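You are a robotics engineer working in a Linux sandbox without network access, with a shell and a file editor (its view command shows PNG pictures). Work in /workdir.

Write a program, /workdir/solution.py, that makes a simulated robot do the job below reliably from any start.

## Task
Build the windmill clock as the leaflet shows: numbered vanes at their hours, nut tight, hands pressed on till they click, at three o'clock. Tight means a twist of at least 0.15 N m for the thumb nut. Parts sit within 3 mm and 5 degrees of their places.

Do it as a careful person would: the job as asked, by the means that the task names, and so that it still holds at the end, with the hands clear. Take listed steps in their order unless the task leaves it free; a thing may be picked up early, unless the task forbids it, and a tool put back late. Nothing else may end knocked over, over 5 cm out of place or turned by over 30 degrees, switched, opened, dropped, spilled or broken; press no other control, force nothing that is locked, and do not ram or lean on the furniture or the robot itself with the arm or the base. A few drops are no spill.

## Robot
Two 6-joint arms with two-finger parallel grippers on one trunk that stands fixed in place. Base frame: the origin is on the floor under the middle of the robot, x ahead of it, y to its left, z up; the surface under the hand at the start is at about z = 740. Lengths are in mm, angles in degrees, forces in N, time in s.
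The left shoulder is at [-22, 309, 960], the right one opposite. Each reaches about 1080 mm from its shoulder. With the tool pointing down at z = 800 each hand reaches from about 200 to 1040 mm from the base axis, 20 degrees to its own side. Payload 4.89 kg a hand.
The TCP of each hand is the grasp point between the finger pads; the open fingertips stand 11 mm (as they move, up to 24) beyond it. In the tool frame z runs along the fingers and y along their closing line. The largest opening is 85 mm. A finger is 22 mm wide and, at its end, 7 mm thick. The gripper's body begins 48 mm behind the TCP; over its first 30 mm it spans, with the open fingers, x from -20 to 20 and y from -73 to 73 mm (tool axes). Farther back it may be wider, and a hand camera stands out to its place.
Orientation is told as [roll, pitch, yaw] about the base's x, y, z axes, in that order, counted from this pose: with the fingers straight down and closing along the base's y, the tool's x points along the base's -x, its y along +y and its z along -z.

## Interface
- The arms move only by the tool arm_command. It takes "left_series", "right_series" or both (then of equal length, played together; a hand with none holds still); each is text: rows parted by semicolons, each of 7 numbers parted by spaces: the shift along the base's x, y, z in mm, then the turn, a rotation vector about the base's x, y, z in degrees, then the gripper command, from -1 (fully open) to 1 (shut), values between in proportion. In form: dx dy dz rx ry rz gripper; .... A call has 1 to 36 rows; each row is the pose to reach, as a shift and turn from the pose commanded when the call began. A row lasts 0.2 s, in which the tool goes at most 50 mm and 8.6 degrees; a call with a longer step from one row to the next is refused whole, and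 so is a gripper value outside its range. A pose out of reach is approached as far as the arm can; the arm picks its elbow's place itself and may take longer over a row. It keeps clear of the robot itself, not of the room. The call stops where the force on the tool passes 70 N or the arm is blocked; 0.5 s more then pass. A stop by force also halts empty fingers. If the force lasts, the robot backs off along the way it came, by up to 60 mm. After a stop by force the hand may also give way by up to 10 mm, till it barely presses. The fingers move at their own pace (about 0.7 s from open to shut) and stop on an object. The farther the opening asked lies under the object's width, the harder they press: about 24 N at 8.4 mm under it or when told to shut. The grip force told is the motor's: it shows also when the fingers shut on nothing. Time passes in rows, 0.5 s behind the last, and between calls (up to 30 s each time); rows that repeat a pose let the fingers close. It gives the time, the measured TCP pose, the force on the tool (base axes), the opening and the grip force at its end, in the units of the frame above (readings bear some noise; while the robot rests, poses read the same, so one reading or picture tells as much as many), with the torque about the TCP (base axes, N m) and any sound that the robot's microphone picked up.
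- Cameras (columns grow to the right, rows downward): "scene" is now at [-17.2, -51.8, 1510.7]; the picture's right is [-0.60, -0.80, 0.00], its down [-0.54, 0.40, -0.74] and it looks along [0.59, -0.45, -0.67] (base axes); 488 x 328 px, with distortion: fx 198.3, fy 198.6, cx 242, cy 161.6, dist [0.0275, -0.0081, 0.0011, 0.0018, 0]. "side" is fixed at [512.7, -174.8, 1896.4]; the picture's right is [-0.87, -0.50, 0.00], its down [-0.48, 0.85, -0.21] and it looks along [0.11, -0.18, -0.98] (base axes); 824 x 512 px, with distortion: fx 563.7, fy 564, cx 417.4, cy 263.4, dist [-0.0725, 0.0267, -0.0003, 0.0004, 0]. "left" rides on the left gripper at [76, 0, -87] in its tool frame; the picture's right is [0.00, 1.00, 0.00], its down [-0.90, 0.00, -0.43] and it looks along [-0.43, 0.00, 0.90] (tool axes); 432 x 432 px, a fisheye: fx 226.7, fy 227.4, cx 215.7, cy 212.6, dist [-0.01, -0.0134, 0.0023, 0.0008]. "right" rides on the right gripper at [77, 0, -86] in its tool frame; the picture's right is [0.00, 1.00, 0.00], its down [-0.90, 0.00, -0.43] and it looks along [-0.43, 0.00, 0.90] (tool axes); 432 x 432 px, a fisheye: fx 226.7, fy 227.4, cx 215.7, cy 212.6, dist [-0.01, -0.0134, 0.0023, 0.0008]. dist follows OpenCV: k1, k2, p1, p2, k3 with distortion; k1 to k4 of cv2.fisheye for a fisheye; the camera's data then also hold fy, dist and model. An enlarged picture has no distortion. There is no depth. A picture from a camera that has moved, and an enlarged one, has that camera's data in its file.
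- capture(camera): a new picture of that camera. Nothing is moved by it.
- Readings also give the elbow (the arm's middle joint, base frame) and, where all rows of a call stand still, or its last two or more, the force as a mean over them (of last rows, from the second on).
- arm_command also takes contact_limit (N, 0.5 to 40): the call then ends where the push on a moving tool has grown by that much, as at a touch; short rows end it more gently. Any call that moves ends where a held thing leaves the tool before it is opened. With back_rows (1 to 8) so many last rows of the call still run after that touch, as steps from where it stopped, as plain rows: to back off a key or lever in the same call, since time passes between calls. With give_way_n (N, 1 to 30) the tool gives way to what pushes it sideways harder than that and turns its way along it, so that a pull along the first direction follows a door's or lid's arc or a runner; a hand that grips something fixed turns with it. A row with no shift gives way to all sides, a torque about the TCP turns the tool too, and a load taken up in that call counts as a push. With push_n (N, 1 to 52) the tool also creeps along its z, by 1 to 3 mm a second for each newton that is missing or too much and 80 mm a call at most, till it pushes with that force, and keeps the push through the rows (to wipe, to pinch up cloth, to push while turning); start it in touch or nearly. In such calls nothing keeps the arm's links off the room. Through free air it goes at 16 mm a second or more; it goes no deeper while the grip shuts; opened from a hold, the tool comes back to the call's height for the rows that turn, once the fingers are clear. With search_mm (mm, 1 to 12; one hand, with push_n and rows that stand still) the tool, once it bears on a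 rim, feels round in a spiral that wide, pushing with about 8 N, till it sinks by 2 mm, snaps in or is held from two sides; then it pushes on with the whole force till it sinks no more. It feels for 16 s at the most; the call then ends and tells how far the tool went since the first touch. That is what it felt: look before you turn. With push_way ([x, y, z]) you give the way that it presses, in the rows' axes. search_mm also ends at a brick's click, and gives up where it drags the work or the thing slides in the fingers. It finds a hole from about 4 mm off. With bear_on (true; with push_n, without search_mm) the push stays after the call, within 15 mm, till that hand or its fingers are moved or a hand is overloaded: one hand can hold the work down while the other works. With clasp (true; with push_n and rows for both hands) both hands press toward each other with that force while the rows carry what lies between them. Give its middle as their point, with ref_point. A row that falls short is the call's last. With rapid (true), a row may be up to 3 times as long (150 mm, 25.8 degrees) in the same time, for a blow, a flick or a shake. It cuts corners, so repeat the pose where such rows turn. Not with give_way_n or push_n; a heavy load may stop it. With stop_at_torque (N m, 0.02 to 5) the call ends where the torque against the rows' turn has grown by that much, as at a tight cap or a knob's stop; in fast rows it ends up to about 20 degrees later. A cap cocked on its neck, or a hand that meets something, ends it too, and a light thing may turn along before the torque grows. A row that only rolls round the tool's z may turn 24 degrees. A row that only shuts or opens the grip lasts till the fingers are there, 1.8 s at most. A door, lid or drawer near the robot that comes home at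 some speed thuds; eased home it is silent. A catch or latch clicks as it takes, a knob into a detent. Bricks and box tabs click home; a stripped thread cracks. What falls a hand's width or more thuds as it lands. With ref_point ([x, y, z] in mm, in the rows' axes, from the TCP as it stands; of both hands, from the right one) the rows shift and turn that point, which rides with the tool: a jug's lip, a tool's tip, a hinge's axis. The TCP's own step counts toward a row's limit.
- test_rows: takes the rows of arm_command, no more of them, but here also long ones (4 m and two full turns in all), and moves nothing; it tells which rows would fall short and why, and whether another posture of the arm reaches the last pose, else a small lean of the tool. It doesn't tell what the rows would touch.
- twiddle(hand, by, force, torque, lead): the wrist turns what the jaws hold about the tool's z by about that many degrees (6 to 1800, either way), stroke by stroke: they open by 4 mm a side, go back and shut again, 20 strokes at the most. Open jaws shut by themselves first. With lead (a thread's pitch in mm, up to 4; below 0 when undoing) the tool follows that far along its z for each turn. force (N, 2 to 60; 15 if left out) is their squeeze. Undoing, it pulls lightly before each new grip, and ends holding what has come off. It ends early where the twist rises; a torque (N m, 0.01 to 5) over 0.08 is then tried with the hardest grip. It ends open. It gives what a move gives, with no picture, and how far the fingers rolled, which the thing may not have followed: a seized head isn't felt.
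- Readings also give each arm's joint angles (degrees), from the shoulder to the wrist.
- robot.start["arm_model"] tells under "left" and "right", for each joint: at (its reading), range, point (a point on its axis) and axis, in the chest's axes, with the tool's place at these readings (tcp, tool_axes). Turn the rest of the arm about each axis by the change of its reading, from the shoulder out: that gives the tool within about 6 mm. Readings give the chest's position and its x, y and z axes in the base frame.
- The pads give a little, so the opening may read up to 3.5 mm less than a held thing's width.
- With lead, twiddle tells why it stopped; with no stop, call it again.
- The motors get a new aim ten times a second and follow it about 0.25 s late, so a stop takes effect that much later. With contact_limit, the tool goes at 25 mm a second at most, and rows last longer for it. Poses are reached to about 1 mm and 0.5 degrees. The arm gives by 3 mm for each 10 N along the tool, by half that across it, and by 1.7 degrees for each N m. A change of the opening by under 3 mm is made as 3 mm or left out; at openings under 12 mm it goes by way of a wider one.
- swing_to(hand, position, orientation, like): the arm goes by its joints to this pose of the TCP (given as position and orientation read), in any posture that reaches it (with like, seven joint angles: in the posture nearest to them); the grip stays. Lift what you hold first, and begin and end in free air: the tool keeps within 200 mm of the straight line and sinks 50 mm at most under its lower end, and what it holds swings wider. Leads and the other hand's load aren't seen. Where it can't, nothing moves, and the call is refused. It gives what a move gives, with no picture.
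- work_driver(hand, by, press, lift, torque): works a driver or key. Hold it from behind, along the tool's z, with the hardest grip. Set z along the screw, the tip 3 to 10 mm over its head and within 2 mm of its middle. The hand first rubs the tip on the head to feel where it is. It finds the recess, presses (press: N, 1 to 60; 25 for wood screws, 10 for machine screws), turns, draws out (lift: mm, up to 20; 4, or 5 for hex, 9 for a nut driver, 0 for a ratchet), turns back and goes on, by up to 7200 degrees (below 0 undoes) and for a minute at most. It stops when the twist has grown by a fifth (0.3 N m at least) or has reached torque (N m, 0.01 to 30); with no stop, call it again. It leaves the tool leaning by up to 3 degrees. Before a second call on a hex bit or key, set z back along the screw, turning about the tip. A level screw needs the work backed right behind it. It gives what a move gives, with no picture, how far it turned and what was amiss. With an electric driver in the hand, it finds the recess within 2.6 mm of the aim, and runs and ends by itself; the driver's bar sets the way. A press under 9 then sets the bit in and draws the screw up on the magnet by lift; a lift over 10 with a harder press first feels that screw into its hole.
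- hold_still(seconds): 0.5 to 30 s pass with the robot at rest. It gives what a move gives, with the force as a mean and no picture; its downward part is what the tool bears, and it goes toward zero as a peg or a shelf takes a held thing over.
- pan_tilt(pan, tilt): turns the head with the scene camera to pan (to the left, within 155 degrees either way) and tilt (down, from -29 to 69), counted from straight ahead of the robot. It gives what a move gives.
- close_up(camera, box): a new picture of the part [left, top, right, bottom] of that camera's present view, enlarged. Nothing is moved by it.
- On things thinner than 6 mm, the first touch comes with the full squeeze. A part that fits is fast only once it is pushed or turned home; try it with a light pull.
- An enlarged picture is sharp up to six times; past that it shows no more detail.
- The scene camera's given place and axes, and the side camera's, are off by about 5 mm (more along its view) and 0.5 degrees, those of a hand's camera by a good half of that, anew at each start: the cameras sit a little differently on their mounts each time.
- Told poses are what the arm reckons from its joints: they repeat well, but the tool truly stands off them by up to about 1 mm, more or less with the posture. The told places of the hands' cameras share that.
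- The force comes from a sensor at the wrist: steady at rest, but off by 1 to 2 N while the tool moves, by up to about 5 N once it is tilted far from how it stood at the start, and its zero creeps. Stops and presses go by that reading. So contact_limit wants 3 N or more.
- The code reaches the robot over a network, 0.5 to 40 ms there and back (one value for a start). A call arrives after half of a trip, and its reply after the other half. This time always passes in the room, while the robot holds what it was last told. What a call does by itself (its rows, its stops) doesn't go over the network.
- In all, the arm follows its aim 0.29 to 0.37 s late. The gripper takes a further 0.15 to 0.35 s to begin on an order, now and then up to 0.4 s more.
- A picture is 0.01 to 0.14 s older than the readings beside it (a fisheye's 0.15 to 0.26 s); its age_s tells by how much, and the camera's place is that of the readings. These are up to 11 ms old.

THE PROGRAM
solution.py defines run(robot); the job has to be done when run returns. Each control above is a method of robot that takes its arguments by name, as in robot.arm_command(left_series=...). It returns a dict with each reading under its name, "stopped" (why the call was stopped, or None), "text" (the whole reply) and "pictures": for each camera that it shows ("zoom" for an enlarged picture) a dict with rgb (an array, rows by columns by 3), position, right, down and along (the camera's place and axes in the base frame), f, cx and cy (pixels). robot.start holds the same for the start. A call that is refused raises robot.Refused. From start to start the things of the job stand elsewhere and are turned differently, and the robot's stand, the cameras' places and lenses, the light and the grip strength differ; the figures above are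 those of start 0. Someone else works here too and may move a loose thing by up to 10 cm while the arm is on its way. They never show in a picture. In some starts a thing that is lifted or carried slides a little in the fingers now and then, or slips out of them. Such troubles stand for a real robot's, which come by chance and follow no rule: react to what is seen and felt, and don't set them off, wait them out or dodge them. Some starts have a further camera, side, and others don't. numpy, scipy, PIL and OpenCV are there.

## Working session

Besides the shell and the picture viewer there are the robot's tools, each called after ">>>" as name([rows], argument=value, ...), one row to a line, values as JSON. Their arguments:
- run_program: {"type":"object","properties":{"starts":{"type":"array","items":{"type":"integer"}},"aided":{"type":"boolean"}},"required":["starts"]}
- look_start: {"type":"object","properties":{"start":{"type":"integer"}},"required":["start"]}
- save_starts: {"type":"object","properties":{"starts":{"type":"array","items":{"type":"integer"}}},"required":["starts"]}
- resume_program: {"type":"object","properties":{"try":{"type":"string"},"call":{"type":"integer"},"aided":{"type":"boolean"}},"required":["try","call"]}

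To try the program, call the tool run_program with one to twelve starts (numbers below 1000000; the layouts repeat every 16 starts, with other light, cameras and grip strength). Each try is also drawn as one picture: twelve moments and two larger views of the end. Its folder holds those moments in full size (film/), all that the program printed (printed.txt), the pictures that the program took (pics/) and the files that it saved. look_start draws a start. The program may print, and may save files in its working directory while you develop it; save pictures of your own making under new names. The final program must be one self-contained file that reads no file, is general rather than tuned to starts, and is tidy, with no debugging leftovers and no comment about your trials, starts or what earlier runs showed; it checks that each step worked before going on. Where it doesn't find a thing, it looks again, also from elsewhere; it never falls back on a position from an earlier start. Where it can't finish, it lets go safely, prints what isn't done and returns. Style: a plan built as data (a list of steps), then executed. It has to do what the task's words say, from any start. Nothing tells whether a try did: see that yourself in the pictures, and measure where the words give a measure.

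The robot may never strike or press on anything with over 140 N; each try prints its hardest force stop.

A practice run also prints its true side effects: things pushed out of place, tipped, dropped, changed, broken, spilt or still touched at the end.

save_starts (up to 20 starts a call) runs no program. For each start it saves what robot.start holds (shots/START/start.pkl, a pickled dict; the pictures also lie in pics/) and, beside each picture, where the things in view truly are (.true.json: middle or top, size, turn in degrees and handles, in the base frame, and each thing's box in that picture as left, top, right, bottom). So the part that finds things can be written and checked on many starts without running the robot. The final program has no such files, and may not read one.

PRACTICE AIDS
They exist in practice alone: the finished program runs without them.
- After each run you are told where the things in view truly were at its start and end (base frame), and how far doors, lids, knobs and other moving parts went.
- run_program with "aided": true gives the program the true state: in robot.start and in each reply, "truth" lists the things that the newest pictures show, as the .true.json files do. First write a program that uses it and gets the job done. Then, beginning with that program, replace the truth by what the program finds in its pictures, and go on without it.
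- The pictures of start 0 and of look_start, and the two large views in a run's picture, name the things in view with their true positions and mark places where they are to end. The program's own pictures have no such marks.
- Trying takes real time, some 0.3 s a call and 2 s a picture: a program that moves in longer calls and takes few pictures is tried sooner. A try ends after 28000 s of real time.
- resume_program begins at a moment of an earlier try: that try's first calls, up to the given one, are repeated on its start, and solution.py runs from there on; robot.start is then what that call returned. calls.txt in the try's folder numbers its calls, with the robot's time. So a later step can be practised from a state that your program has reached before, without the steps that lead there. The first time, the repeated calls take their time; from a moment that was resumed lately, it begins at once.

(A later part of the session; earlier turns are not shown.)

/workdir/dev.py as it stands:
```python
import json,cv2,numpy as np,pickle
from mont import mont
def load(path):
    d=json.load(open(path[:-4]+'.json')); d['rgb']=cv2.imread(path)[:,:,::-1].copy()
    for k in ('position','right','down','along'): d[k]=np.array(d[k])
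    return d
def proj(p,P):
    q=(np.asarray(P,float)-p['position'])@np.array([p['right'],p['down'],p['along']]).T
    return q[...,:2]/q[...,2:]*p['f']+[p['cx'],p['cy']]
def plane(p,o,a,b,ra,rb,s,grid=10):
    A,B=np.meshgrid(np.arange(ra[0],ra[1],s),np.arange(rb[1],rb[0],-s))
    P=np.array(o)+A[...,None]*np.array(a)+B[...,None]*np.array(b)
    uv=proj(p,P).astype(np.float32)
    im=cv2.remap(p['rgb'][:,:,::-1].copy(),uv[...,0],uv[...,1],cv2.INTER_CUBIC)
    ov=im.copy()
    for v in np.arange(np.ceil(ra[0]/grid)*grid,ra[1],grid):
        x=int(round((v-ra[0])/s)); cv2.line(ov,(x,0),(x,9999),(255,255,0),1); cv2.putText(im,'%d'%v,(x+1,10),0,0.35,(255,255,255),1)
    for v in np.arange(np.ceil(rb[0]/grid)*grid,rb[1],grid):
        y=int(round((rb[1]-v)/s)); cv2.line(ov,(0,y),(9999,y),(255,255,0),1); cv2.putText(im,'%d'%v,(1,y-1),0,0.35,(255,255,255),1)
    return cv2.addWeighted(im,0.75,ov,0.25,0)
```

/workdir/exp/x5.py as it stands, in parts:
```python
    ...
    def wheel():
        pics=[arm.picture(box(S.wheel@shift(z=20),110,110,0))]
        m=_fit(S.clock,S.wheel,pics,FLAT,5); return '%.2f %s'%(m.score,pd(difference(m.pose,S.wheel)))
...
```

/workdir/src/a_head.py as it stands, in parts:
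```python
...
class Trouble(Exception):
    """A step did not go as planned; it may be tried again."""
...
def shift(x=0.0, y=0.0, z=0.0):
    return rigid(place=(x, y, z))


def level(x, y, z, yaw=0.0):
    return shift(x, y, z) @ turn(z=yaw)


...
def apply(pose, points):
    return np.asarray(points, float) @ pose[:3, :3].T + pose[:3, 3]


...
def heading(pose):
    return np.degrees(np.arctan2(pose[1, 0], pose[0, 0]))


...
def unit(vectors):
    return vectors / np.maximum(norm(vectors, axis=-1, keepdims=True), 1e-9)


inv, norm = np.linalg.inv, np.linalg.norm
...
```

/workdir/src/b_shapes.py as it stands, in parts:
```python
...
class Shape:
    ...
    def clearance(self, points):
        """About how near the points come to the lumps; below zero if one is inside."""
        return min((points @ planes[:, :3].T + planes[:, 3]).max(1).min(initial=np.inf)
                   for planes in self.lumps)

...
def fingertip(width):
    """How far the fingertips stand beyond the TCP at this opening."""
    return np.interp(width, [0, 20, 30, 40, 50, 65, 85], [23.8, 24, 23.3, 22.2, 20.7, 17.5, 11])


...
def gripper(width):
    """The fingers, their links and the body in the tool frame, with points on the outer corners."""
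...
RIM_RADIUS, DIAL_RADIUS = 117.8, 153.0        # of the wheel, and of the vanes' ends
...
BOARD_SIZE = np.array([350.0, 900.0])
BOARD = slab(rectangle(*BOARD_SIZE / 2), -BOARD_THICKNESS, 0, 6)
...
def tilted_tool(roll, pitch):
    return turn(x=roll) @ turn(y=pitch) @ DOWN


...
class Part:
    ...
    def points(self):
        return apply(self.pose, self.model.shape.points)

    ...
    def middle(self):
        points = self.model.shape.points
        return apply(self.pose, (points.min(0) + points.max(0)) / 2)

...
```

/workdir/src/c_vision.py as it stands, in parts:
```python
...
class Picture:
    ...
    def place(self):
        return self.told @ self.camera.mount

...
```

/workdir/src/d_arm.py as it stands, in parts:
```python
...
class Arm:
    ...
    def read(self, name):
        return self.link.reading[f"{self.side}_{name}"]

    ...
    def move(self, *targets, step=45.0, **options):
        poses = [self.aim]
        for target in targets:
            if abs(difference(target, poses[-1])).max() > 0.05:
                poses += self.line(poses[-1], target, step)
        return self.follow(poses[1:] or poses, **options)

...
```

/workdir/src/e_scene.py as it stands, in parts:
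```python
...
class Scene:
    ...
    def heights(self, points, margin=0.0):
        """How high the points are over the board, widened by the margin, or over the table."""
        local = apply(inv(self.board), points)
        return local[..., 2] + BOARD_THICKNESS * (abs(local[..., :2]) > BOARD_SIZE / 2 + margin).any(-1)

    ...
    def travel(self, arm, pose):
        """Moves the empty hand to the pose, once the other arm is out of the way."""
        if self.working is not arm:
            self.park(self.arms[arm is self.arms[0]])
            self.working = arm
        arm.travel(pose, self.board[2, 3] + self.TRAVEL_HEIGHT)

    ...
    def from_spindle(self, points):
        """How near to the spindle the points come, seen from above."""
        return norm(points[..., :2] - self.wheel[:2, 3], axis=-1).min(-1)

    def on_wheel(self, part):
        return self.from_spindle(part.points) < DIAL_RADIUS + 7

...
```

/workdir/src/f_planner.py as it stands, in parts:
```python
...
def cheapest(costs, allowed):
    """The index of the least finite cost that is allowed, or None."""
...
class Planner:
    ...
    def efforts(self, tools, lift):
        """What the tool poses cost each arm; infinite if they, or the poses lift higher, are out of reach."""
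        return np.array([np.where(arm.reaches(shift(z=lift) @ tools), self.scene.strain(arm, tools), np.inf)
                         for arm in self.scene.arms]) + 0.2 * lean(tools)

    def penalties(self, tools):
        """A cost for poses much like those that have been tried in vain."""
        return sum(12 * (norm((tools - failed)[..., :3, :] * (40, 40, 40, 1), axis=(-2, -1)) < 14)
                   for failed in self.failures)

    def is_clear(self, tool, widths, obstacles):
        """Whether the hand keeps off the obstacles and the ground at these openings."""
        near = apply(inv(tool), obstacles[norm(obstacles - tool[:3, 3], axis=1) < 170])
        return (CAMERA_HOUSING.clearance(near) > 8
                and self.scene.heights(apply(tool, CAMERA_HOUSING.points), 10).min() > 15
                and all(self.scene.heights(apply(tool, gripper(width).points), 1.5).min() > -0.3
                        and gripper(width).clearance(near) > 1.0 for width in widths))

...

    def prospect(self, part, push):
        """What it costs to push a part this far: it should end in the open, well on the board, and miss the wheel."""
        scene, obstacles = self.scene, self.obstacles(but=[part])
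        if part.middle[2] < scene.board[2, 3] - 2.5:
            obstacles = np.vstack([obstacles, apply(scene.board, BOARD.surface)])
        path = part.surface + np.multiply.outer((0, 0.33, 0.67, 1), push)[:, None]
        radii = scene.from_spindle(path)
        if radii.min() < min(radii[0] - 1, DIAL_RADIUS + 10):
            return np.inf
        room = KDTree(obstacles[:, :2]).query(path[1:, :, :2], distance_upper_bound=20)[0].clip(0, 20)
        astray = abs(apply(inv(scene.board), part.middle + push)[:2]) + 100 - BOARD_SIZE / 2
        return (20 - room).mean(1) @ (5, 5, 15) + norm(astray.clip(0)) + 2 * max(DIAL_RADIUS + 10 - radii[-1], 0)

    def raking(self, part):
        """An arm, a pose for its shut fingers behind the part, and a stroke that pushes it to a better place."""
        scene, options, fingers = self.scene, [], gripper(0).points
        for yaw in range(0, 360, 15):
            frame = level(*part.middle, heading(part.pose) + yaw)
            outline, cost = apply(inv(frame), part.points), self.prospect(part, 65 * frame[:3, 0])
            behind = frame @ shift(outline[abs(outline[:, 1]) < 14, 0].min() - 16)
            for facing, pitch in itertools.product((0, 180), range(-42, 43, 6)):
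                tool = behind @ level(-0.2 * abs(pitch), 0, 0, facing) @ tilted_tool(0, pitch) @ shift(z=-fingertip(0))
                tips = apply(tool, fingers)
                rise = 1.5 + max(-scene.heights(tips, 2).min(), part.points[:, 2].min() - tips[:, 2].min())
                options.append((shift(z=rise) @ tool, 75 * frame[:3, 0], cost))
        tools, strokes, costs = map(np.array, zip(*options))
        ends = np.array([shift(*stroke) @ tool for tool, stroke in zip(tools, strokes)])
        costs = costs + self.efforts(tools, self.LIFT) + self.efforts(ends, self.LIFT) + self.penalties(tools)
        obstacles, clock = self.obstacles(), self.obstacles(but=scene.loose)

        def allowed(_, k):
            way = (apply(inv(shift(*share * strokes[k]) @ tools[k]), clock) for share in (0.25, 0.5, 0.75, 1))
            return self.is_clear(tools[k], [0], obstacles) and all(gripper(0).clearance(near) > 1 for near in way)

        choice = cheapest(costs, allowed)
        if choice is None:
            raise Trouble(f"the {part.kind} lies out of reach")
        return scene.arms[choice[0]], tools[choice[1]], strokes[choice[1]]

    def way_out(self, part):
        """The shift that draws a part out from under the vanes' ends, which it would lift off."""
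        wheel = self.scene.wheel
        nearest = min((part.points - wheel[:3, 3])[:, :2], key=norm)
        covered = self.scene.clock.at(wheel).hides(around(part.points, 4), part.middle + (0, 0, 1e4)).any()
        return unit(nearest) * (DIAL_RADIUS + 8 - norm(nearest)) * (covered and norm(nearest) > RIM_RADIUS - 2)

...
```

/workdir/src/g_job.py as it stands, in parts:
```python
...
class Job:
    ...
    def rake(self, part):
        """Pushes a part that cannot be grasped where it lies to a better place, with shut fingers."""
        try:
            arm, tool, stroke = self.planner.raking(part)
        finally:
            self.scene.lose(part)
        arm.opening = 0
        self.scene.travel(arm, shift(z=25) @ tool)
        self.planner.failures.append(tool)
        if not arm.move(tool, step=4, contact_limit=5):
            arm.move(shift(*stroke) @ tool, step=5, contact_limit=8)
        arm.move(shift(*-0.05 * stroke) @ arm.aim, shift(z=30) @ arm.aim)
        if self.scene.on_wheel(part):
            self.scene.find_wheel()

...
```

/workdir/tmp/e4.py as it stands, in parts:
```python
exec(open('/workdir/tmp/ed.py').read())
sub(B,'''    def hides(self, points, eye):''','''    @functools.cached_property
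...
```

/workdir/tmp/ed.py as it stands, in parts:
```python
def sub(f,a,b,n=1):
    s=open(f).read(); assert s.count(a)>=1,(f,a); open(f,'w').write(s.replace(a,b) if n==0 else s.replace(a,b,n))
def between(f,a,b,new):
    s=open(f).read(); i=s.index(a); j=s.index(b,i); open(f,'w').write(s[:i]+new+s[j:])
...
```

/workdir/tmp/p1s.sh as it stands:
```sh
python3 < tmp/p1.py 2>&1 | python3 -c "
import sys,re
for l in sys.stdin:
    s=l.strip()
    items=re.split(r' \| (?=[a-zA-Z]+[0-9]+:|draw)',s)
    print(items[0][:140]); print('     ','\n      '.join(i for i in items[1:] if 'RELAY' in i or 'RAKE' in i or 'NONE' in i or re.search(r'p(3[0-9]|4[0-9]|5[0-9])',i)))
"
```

```bash
cd /workdir && cat tmp/p2.py; cat exp/dev.py; cat mk.sh; cat tmp/ed.py; nproc
```

```text
from lab import *
import random
L=pickle.load(open('tmp/layouts.pkl','rb')); L={k:v for k,v in L.items() if k not in (0,10,13,14)}
rng=np.random.default_rng(int(__import__('os').environ.get('SEED',0)))
def poly(p): 
    P=p.points[:,:2].astype(np.float32); return cv2.convexHull(P)
def overlap(a,b): return cv2.intersectConvexConvex(poly(a),poly(b))[0]>1
stats=Counter(); t0=time.time(); ims=[]
def draw(S,part,hist):
    im=np.full((500,1000,3),255,np.uint8); c=S.board[:2,3]
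    def px(P): return np.c_[500-(P[:,1]-c[1]),250-(P[:,0]-c[0])].astype(int)
    for P,col in [(apply(S.board,BOARD.points),(0,120,200)),(apply(S.wheel,S.clock.points),(0,0,0))]+[(p.points,(120,120,120)) for p in S.loose]+[(h,(0,0,255)) for h in hist]:
        for u in px(P): cv2.circle(im,tuple(map(int,u)),1,col,-1)
    return im
while time.time()-t0<150:
    n=rng.choice(list(L)); parts,wheel,board=L[n]
    J=Job(FakeRobot(n)); S=J.scene; S.wheel,S.board=wheel,board; S.loose=[Part(k,p) for k,p in parts]
    steps=[s for s in PLAN if s.kind and s.action!='tighten_nut']; k=rng.integers(len(steps))
    for _,kind,hour in steps[:k]:
        c=[p for p in S.loose if p.kind==kind]; S.loose.remove(min(c,key=lambda p:abs(p.middle[1]-wheel[1,3]))); S.mounted.append((kind,hour))
    _,kind,hour=steps[k]
    part=min([p for p in S.loose if p.kind==kind],key=lambda p:abs(p.middle[1]-wheel[1,3])); S.loose.remove(part)
    for _ in range(300):
        q=Part(kind,level(*(part.pose[:2,3]+rng.uniform(-110,110,2)),board[2,3],heading(part.pose)+rng.normal(0,25)))
        loc=apply(inv(board),q.points)
        if (abs(loc[:,:2])>BOARD_SIZE/2+10).any() or S.from_spindle(q.points)<119 or any(overlap(q,p) for p in S.loose): continue
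        d=KDTree(J.planner.obstacles()[:,:2]).query(q.points[:,:2])[0].min()
        if d<4: break
    else: continue
    S.loose.append(q); S.loose=[p for p in S.loose if p is q or p.kind!=kind or True]
    hist=[]; res=None
    for r in range(6):
        others=[p for p in S.loose if p.kind==kind and p is not q]
        for p in others: p.kind='_'+p.kind
        part,arm,g,direct=J.planner.choose(kind,hour)
        for p in others: p.kind=p.kind[1:]
        if g is not None: res=f'{r} rakes'; break
        try: a,t,s=J.planner.raking(q)
        except Trouble: res='stuck'; break
        J.planner.failures.append(t); hist.append(q.points); u=unit(s)
        for _ in range(15):
            q.pose=shift(*4*u)@q.pose
            for p in S.loose:
                if p is not q and overlap(p,q): p.pose=shift(*4*u)@p.pose; stats['pushed other']+=.1
        if S.from_spindle(q.points)<117: stats['hit wheel']+=1
    stats[res,'vane' if q.model is VANE_MODEL else kind]+=1
    if res!='0 rakes' and len(ims)<60: ims.append((res,draw(S,q,hist+[q.points])))
for k in sorted(stats,key=str): print(k,stats[k])
ims.sort(key=lambda x:str(x[0]),reverse=True)
I=[cv2.putText(cv2.resize(i,None,fx=.55,fy=.55,interpolation=cv2.INTER_AREA),str(r),(5,20),0,.6,(0,0,0)) for r,i in ims[:12]]; I+=[I[0]*0]*(-len(I)%3)
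cv2.imwrite('tmp/a.png',np.vstack([np.hstack(I[k:k+3]) for k in range(0,len(I),3)]))


# ======================= development harness (not part of the solution)
import time as _time, pickle as _pickle, traceback as _tb, sys as _sys, json as _json, os as _os
_LOG=open('log.txt','w',buffering=1); _META=[]; _STATES={}; _T0=_time.time()
def ps(T): return '[%.1f %.1f %.1f | yaw %.1f lean %.1f]'%(*T[:3,3],heading(T),lean(T))
def pd(v): return '('+' '.join('%.1f'%x for x in v)+')'
def log(*a): print(*a,file=_LOG)
class Spy:
    def __init__(s, robot, n=0):
        s._r=robot; s.start=robot.start; s.Refused=robot.Refused; s.last=robot.start; s.n=n
    def __getattr__(s, name):
        f=getattr(s._r,name)
        def call(**kw):
            fr=_sys._getframe(1); names=[]
            while fr and len(names)<40: names.append(fr.f_code.co_name); fr=fr.f_back
            tag='<'.join([n for n in names if n not in ('call','follow','move','picture','<lambda>','<listcomp>','wrapper','travel','<genexpr>')][:2])
            try: r=f(**kw)
            except s.Refused as e: log('REFUSED',name,tag,e); raise
            s.n+=1
            if name in ('close_up','capture'):
                d=dict(list(r['pictures'].values())[0]); d.pop('rgb'); c=kw['camera']; d.update(cam=c,tag=tag,box=kw.get('box'),call=s.n)
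                if c in ('left','right'):
                    spin=Rotation.from_euler('xyz',s.last[c+'_orientation'],degrees=True).as_matrix()
                    d.update(tool=rigid(spin,s.last[c+'_position'])@DOWN,width=s.last[c+'_width'])
                    d['mount']=[a.camera.mount for a in _JOB.scene.arms if a.side==c][0]
                    d.update(wheel=_JOB.scene.wheel,board=_JOB.scene.board,mounted=list(_JOB.scene.mounted),loose=[(p.kind,p.pose) for p in _JOB.scene.loose],
                             load=_JOB.load and (_JOB.load.kind,_JOB.load.hold))
                _META.append(d); log('#%d'%s.n,'pic',c,tag)
            else:
                s.last=r; h=kw.get('hand') or ('left' if 'left_series' in kw else 'right' if 'right_series' in kw else (_JOB.scene.working.side if _JOB.scene.working else 'right'))
                opts={k:v for k,v in kw.items() if not k.endswith('series') and k!='hand'}
                if name!='hold_still' or r.get('heard') or r['stopped'] or 'nut' in tag or 'press' in tag:
                    log('#%d'%s.n,'t%.0f/%.0f'%(r['t'],_time.time()-_T0),name[:4],h[0],tag,opts or '',pd(r[h+'_position']),pd(r[h+'_orientation']),'w',r[h+'_width'],'F',pd(r.get(h+'_mean force',r[h+'_wrist_force'])),'Mz',r[h+'_torque'][2],
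                        r.get('heard') or '',('STOP '+r['stopped'][:150]) if r['stopped'] else '')
                extra=[l for l in r['text'].split('\n') if not any(l.startswith(k) for k in ('left','right','t:','chest','head','heard','stopped'))]
                if extra and any(extra): log('   text:',' / '.join(extra)[:500])
            return r
        return call
_fit=fit
def fit(shape,guess,pictures,slack,reach,others=Shape(),calibrate=False):
    m=_fit(shape,guess,pictures,slack,reach,others,calibrate); who=_sys._getframe(1).f_code.co_name
    if who=='<genexpr>': who=_sys._getframe(2).f_code.co_name
    if who in ('measure_load','track_wheel','is_seated','survey'): log('     fit',who,len(shape.points),'%.2f'%m.score,ps(m.pose),pd(difference(m.pose,guess)))
    return m
def _wrap(cls,name,show):
    f=getattr(cls,name)
    def wrapper(self,*a,**k):
        t=_time.process_time(); r=f(self,*a,**k); log('  ==',name,show(self,a,r),'cpu %.1f'%(_time.process_time()-t)); return r
    setattr(cls,name,wrapper)
_wrap(Scene,'survey',lambda s,a,r:(a,[(p.kind,ps(p.pose),round(p.score,2)) for p in s.loose]))
_wrap(Scene,'examine',lambda s,a,r:r and (r.kind,ps(r.pose),round(r.score,2),pd(difference(r.pose,a[0].pose))))
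_wrap(Scene,'calibrate',lambda s,a,r:(ps(s.wheel),pd(difference(a[0].camera.mount,np.eye(4)))))
_wrap(Scene,'find_wheel',lambda s,a,r:ps(s.wheel))
_wrap(Planner,'choose',lambda s,a,r:r[2] and (a,ps(r[0].pose),r[1].side,ps(r[2].tool),r[2].cost,r[2].width,r[2].opening,r[3]))
_wrap(Planner,'free_spot',lambda s,a,r:ps(r))
_wrap(Job,'settle',lambda s,a,r:'%.1f'%(s.load.pose[2,3]-(s.scene.wheel@a[0])[2,3]))
_wrap(Job,'point',lambda s,a,r:pd(difference(s.load.pose,s.scene.wheel@a[0])))
def _state(job):
    S=job.scene
    return dict(todo=set(job.todo),fastened=job.fastened,wheel=S.wheel,board=S.board,mounted=list(S.mounted),loose=[(p.kind,p.pose,p.score) for p in S.loose],leads=list(S.leads),working=S.working and S.working.side,
        arms={a.side:dict(aim=a.aim,opening=a.opening,mount=a.camera.mount,calibrated=a.calibrated) for a in S.arms},
        load=job.load and (job.load.arm.side,job.load.kind,job.load.hour,job.load.hold))
def _restore(job,st):
    S=job.scene; A={a.side:a for a in S.arms}
    S.wheel,S.board,S.mounted,S.leads,S.working=st['wheel'],st['board'],st['mounted'],st['leads'],A.get(st['working'])
    S.loose=[Part(*p) for p in st['loose']]; job.fastened=st.get('fastened',('nut',12) in S.mounted)
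    for k,v in st['arms'].items(): a=A[k]; a.aim,a.opening,a.camera.mount,a.calibrated=v['aim'],v['opening'],v['mount'],v['calibrated']
    if st['load']: job.load=Load(A[st['load'][0]],*st['load'][1:])
def checkpoint(job,index):
    spy=job.link.robot; _STATES[spy.n]=dict(_state(job),index=index,reading={k:v for k,v in spy.last.items() if k!='pictures'})
    _pickle.dump(dict(states=_STATES,meta=_META,start=spy.start),open('dev.pkl','wb'))
STOP_AT=None; RESUME=None; EXPERIMENT=None
def run(robot):
    global _JOB
    index=0
    if RESUME:
        old=_pickle.load(open('/workdir/runs/%s/dev.pkl'%RESUME[0],'rb')); st=old['states'][RESUME[1]]
        spy=Spy(robot,RESUME[1]); spy.start=old['start']; job=_JOB=Job(spy); spy.last=job.link.reading=st['reading']; _restore(job,st); index=RESUME[2] if len(RESUME)>2 else st['index']
    else:
        spy=Spy(robot); job=_JOB=Job(spy)
    job.todo=set(range(index,len(PLAN)))
    if RESUME and len(RESUME)==2 and 'todo' in st: job.todo=set(st['todo'])
    class Stop(Exception): pass
    perform=job.perform
    def traced(step):
        nonlocal index
        index=min(job.todo); checkpoint(job,index); log('STEP',index,describe(step),'call',spy.n)
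        if step.action==STOP_AT or index==STOP_AT: raise Stop
        perform(step)
    job.perform=traced
    try:
        if EXPERIMENT: EXPERIMENT(job)
        else:
            job.work(); index=min(job.todo,default=len(PLAN))
            checkpoint(job,index); log('END',index,'call',spy.n)
            job.withdraw()
    except Stop: pass
    except BaseException: print(_tb.format_exc()[-700:]); log(_tb.format_exc())
    checkpoint(job,index) if spy.n not in _STATES else None
    print('reached step',index,'of',len(PLAN),'calls',spy.n,'t',spy.last['t'],'real',int(_time.time()-_T0))
_print=print
def print(*a,**k):
    _print(*a,**k)
    if 'file' not in k: _print('PRINT',*a,file=_LOG)
_wrap(Planner,'raking',lambda s,a,r:(r[0].side,ps(r[1]),pd(r[2])))
_wrap(Scene,'amiss',lambda s,a,r:r)
_wrap(Job,'nip_up',lambda s,a,r:r)
#!/bin/bash
# mk.sh            -> final solution ; mk.sh dev 'python lines' [file] -> with harness
cd /workdir
cat src/[a-g]_*.py > solution.py
if [ "$1" = dev ]; then cat exp/dev.py >> solution.py; [ -n "$3" ] && cat "$3" >> solution.py; echo "$2" >> solution.py; fi
python3 -m py_compile solution.py && wc -l solution.py
def sub(f,a,b,n=1):
    s=open(f).read(); assert s.count(a)>=1,(f,a); open(f,'w').write(s.replace(a,b) if n==0 else s.replace(a,b,n))
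def between(f,a,b,new):
    s=open(f).read(); i=s.index(a); j=s.index(b,i); open(f,'w').write(s[:i]+new+s[j:])
A,B,C,D,E,F,G=['/workdir/src/'+n+'.py' for n in ('a_head','b_shapes','c_vision','d_arm','e_scene','f_planner','g_job')]
2
```

```bash
cd /workdir && cp -r src tmp/src_bak3 && cat > tmp/e5.py <<'EOF'
exec(open('/workdir/tmp/ed.py').read())
between(F,'    def prospect(self','    def way_out(self','''    def prospect(self, part, push):
        """What it costs to push a part this far: it should end in the open, well on the board, and miss the wheel."""
        scene, obstacles = self.scene, self.obstacles(but=[part])
        if part.middle[2] < scene.board[2, 3] - 2.5:
            obstacles = np.vstack([obstacles, apply(scene.board, BOARD.surface)])
        path = part.surface + np.multiply.outer((0, 0.33, 0.67, 1), push)[:, None]
        radii = scene.from_spindle(path)
        before, after = abs(apply(inv(scene.board), [part.middle, part.middle + push])[:, :2]) - BOARD_SIZE / 2
        if radii.min() < min(radii[0] - 1, DIAL_RADIUS + 10 - 35 * scene.on_wheel(part)):
            return np.inf
        room = KDTree(obstacles[:, :2]).query(path[1:, :, :2], distance_upper_bound=20)[0].clip(0, 20)
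        cost = (20 - room).mean(1) @ (5, 5, 15) + norm((after + 100).clip(0)) + 2 * max(DIAL_RADIUS + 10 - radii[-1], 0)
        return cost if after.max() < max(before.max(), -20) else np.inf

    def raking(self, part):
        """An arm, a pose for its shut fingers behind the part, and a stroke that pushes it to a better place."""
        scene, options, fingers = self.scene, [], gripper(0).points
        for yaw, length in itertools.product(range(0, 360, 15), (70, 35)):
            frame = level(*part.middle, heading(part.pose) + yaw)
            outline, cost = apply(inv(frame), part.points), self.prospect(part, (length - 8) * frame[:3, 0])
            behind = frame @ shift(outline[abs(outline[:, 1]) < 14, 0].min() - 16)
            for facing, pitch in itertools.product(range(0, 360, 90), range(-42, 43, 6)):
                tool = behind @ level(-0.2 * abs(pitch), 0, 0, facing) @ tilted_tool(0, pitch) @ shift(z=-fingertip(0))
                tips = apply(tool, fingers)
                rise = 1.5 + max(-scene.heights(tips, 2).min(), part.points[:, 2].min() - tips[:, 2].min())
                options.append((shift(z=rise) @ tool, length * frame[:3, 0], cost + 10 * bool(facing % 180)))
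        tools, strokes, costs = map(np.array, zip(*options))
        ends = np.array([shift(*stroke) @ tool for tool, stroke in zip(tools, strokes)])
        costs = costs + self.efforts(tools, self.LIFT) + self.efforts(ends, self.LIFT) + self.penalties(tools)
        obstacles, clock = self.obstacles(), self.obstacles(but=scene.loose)

        def allowed(_, k):
            way = (apply(inv(shift(*share * strokes[k]) @ tools[k]), clock) for share in (0.25, 0.5, 0.75, 1))
            return self.is_clear(tools[k], [0], obstacles) and all(gripper(0).clearance(near) > 1 for near in way)

        choice = cheapest(costs, allowed)
        if choice is None:
            raise Trouble(f"the {part.kind} lies out of reach")
        return scene.arms[choice[0]], tools[choice[1]], strokes[choice[1]]

''')
sub(G,'''        self.scene.travel(arm, shift(z=25) @ tool)
        self.planner.failures.append(tool)''','''        self.scene.travel(arm, tool @ shift(z=-30))
        self.planner.failures.append(tool)''')
sub(G,'''        arm.move(shift(*-0.05 * stroke) @ arm.aim, shift(z=30) @ arm.aim)''','''        arm.move(shift(*-3 * unit(stroke)) @ arm.aim, arm.aim @ shift(z=-35))''')
EOF
python3 tmp/e5.py && sed -i 's/for _ in range(15):/for _ in range(int((norm(s)-8)\/4)):/' tmp/p2.py && ./mk.sh && python3 < tmp/p2.py
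```

```text
1725 solution.py
('0 rakes', 'cover') 54
('0 rakes', 'hour hand') 49
('0 rakes', 'nut') 43
('0 rakes', 'vane') 501
('1 rakes', 'vane') 31
('2 rakes', 'vane') 3
(None, 'vane') 1
pushed other 13.199999999999969
```

View /workdir/tmp/a.png

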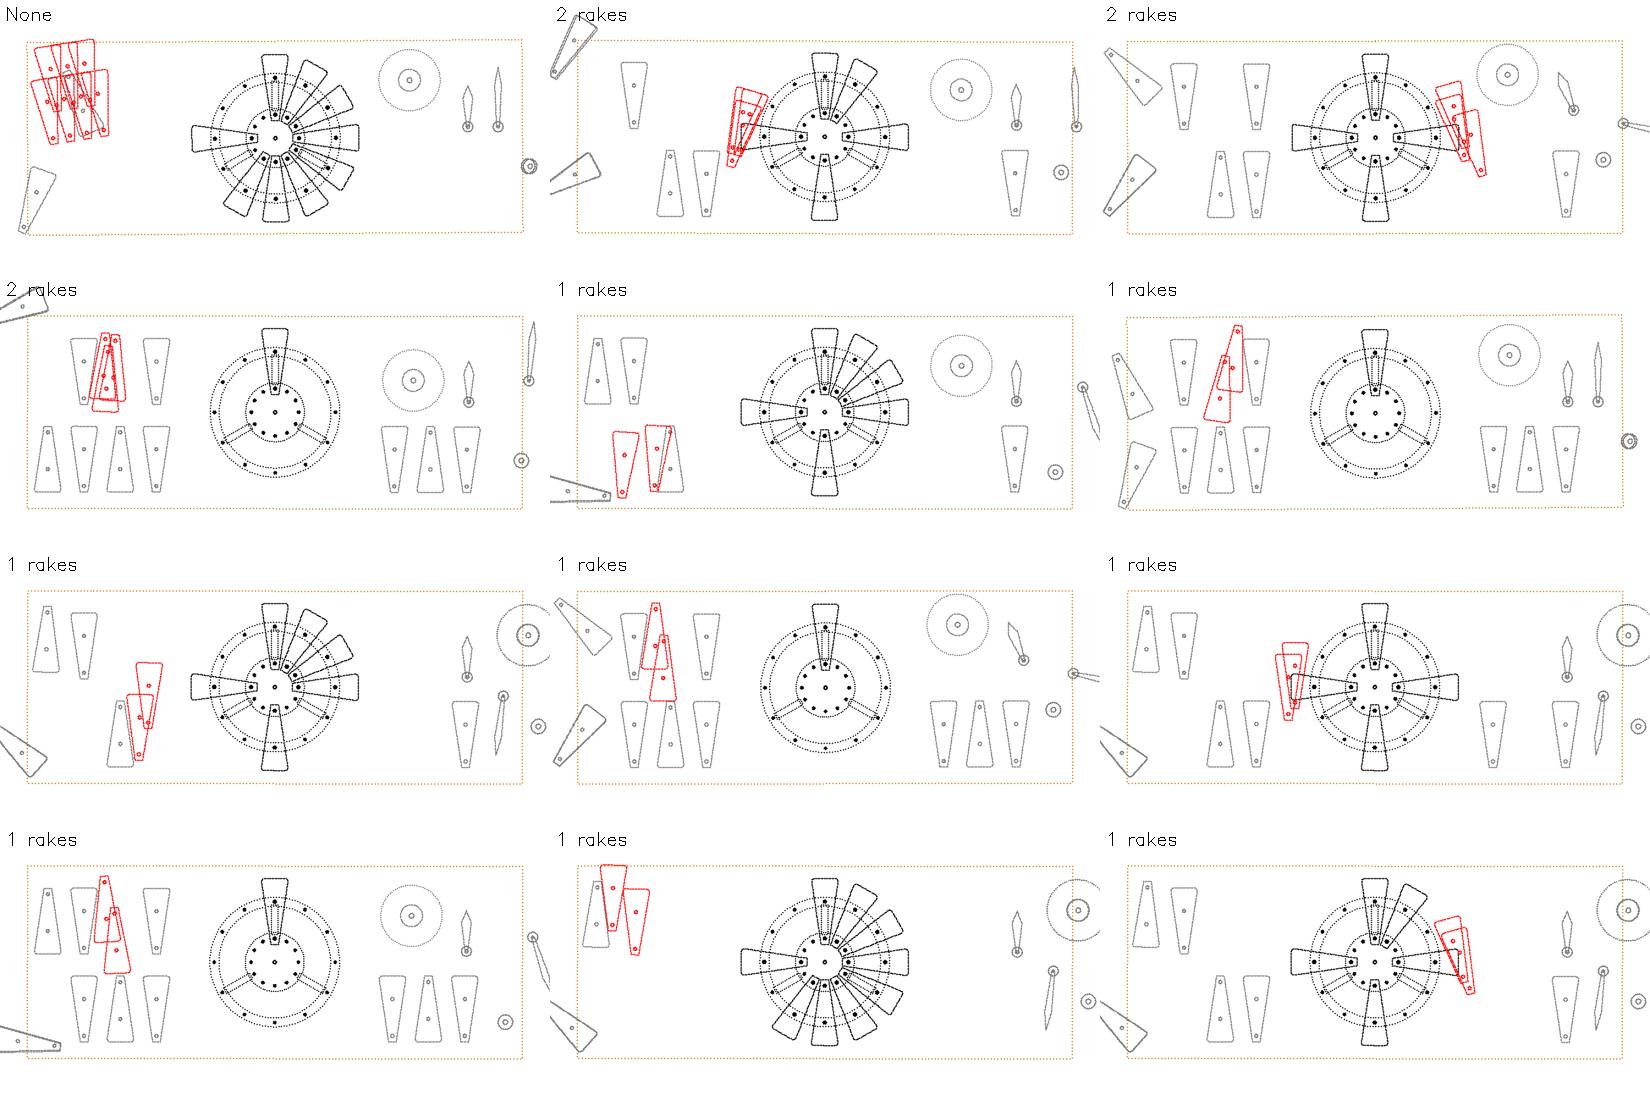

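```bash
cd /workdir && cat > tmp/e6.py <<'EOF'
exec(open('/workdir/tmp/ed.py').read())
sub(F,"min(radii[0] - 1, DIAL_RADIUS + 10 - 35 * scene.on_wheel(part))","min(radii[0] - 1, (RIM_RADIUS if scene.on_wheel(part) else DIAL_RADIUS) + 10)")
EOF
python3 tmp/e6.py && bash tmp/p1s.sh 2>&1 | tail -20; ./mk.sh dev ''
```

```text
      pla11:l x-12 p22 c53 RELAY[100.0 260.0 0.0 | yaw -120.0 lean 0.0] 0.4s l p0 True
5 [834.3 34.2 749.4 | yaw -0.0 lean 0.0] 0.6s III3:l x15 p6 c2
      pla1:r x15 p36 c19
6 [835.3 -14.5 749.9 | yaw -0.2 lean 0.0] 0.6s III3:l x-12 p6 c38
      plain11:RAKE left [1017.5 470.6 769.2 | yaw 43.3 lean 42.0] [-51. -48.   0.]
7 [835.9 -15.0 748.7 | yaw -0.1 lean 0.0] 0.8s III3:l x-12 p6 c38
      pla11:l x15 p18 c5 RELAY[-60.0 260.0 0.0 | yaw 30.0 lean 0.0] 0.5s l p36 True
9 [834.6 35.1 749.6 | yaw 0.1 lean 0.0] 0.8s III3:l x15 p6 c2
      pla1:r x15 p36 c19
      pla11:l x15 p6 c2 RELAY[-40.0 200.0 0.0 | yaw 180.0 lean 0.0] 0.3s l p6 True
0 [651.0 -460.8 749.8 | yaw -45.4 lean 0.0] 0.7s III3:r x15 p0 c0
      pla11:r x-12 p40 c69 RELAY[40.0 280.0 0.0 | yaw -30.0 lean 0.0] 0.3s r p0 True
13 [884.6 35.1 749.6 | yaw 0.1 lean 0.0] 0.8s draw 38 [-96.1 -52.9 30.0 | yaw 118.8 lean 0.0]
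      pla1:r x15 p36 c19
      pla11:l x15 p12 c4 RELAY[-80.0 360.0 -0.0 | yaw -150.0 lean 0.0] 0.4s l p36 True
14 [884.6 -14.9 749.6 | yaw 0.1 lean 0.0] 1.3s draw 15 [-98.5 -48.3 30.0 | yaw 116.1 lean 0.0]
      III3:l x15 p0 c0 RELAY[40.0 300.0 0.0 | yaw -30.0 lean 0.0] 0.2s l p36 True
      pla1:r x15 p36 c19
      pla10:l x6 p0 c2 RELAY[-19.9 200.0 0.0 | yaw -0.0 lean 0.0] 0.4s r p36 True
      pla11:l x15 p12 c4 RELAY[-60.0 260.0 0.0 | yaw 30.0 lean 0.0] 0.2s l p36 True
1834 solution.py
```

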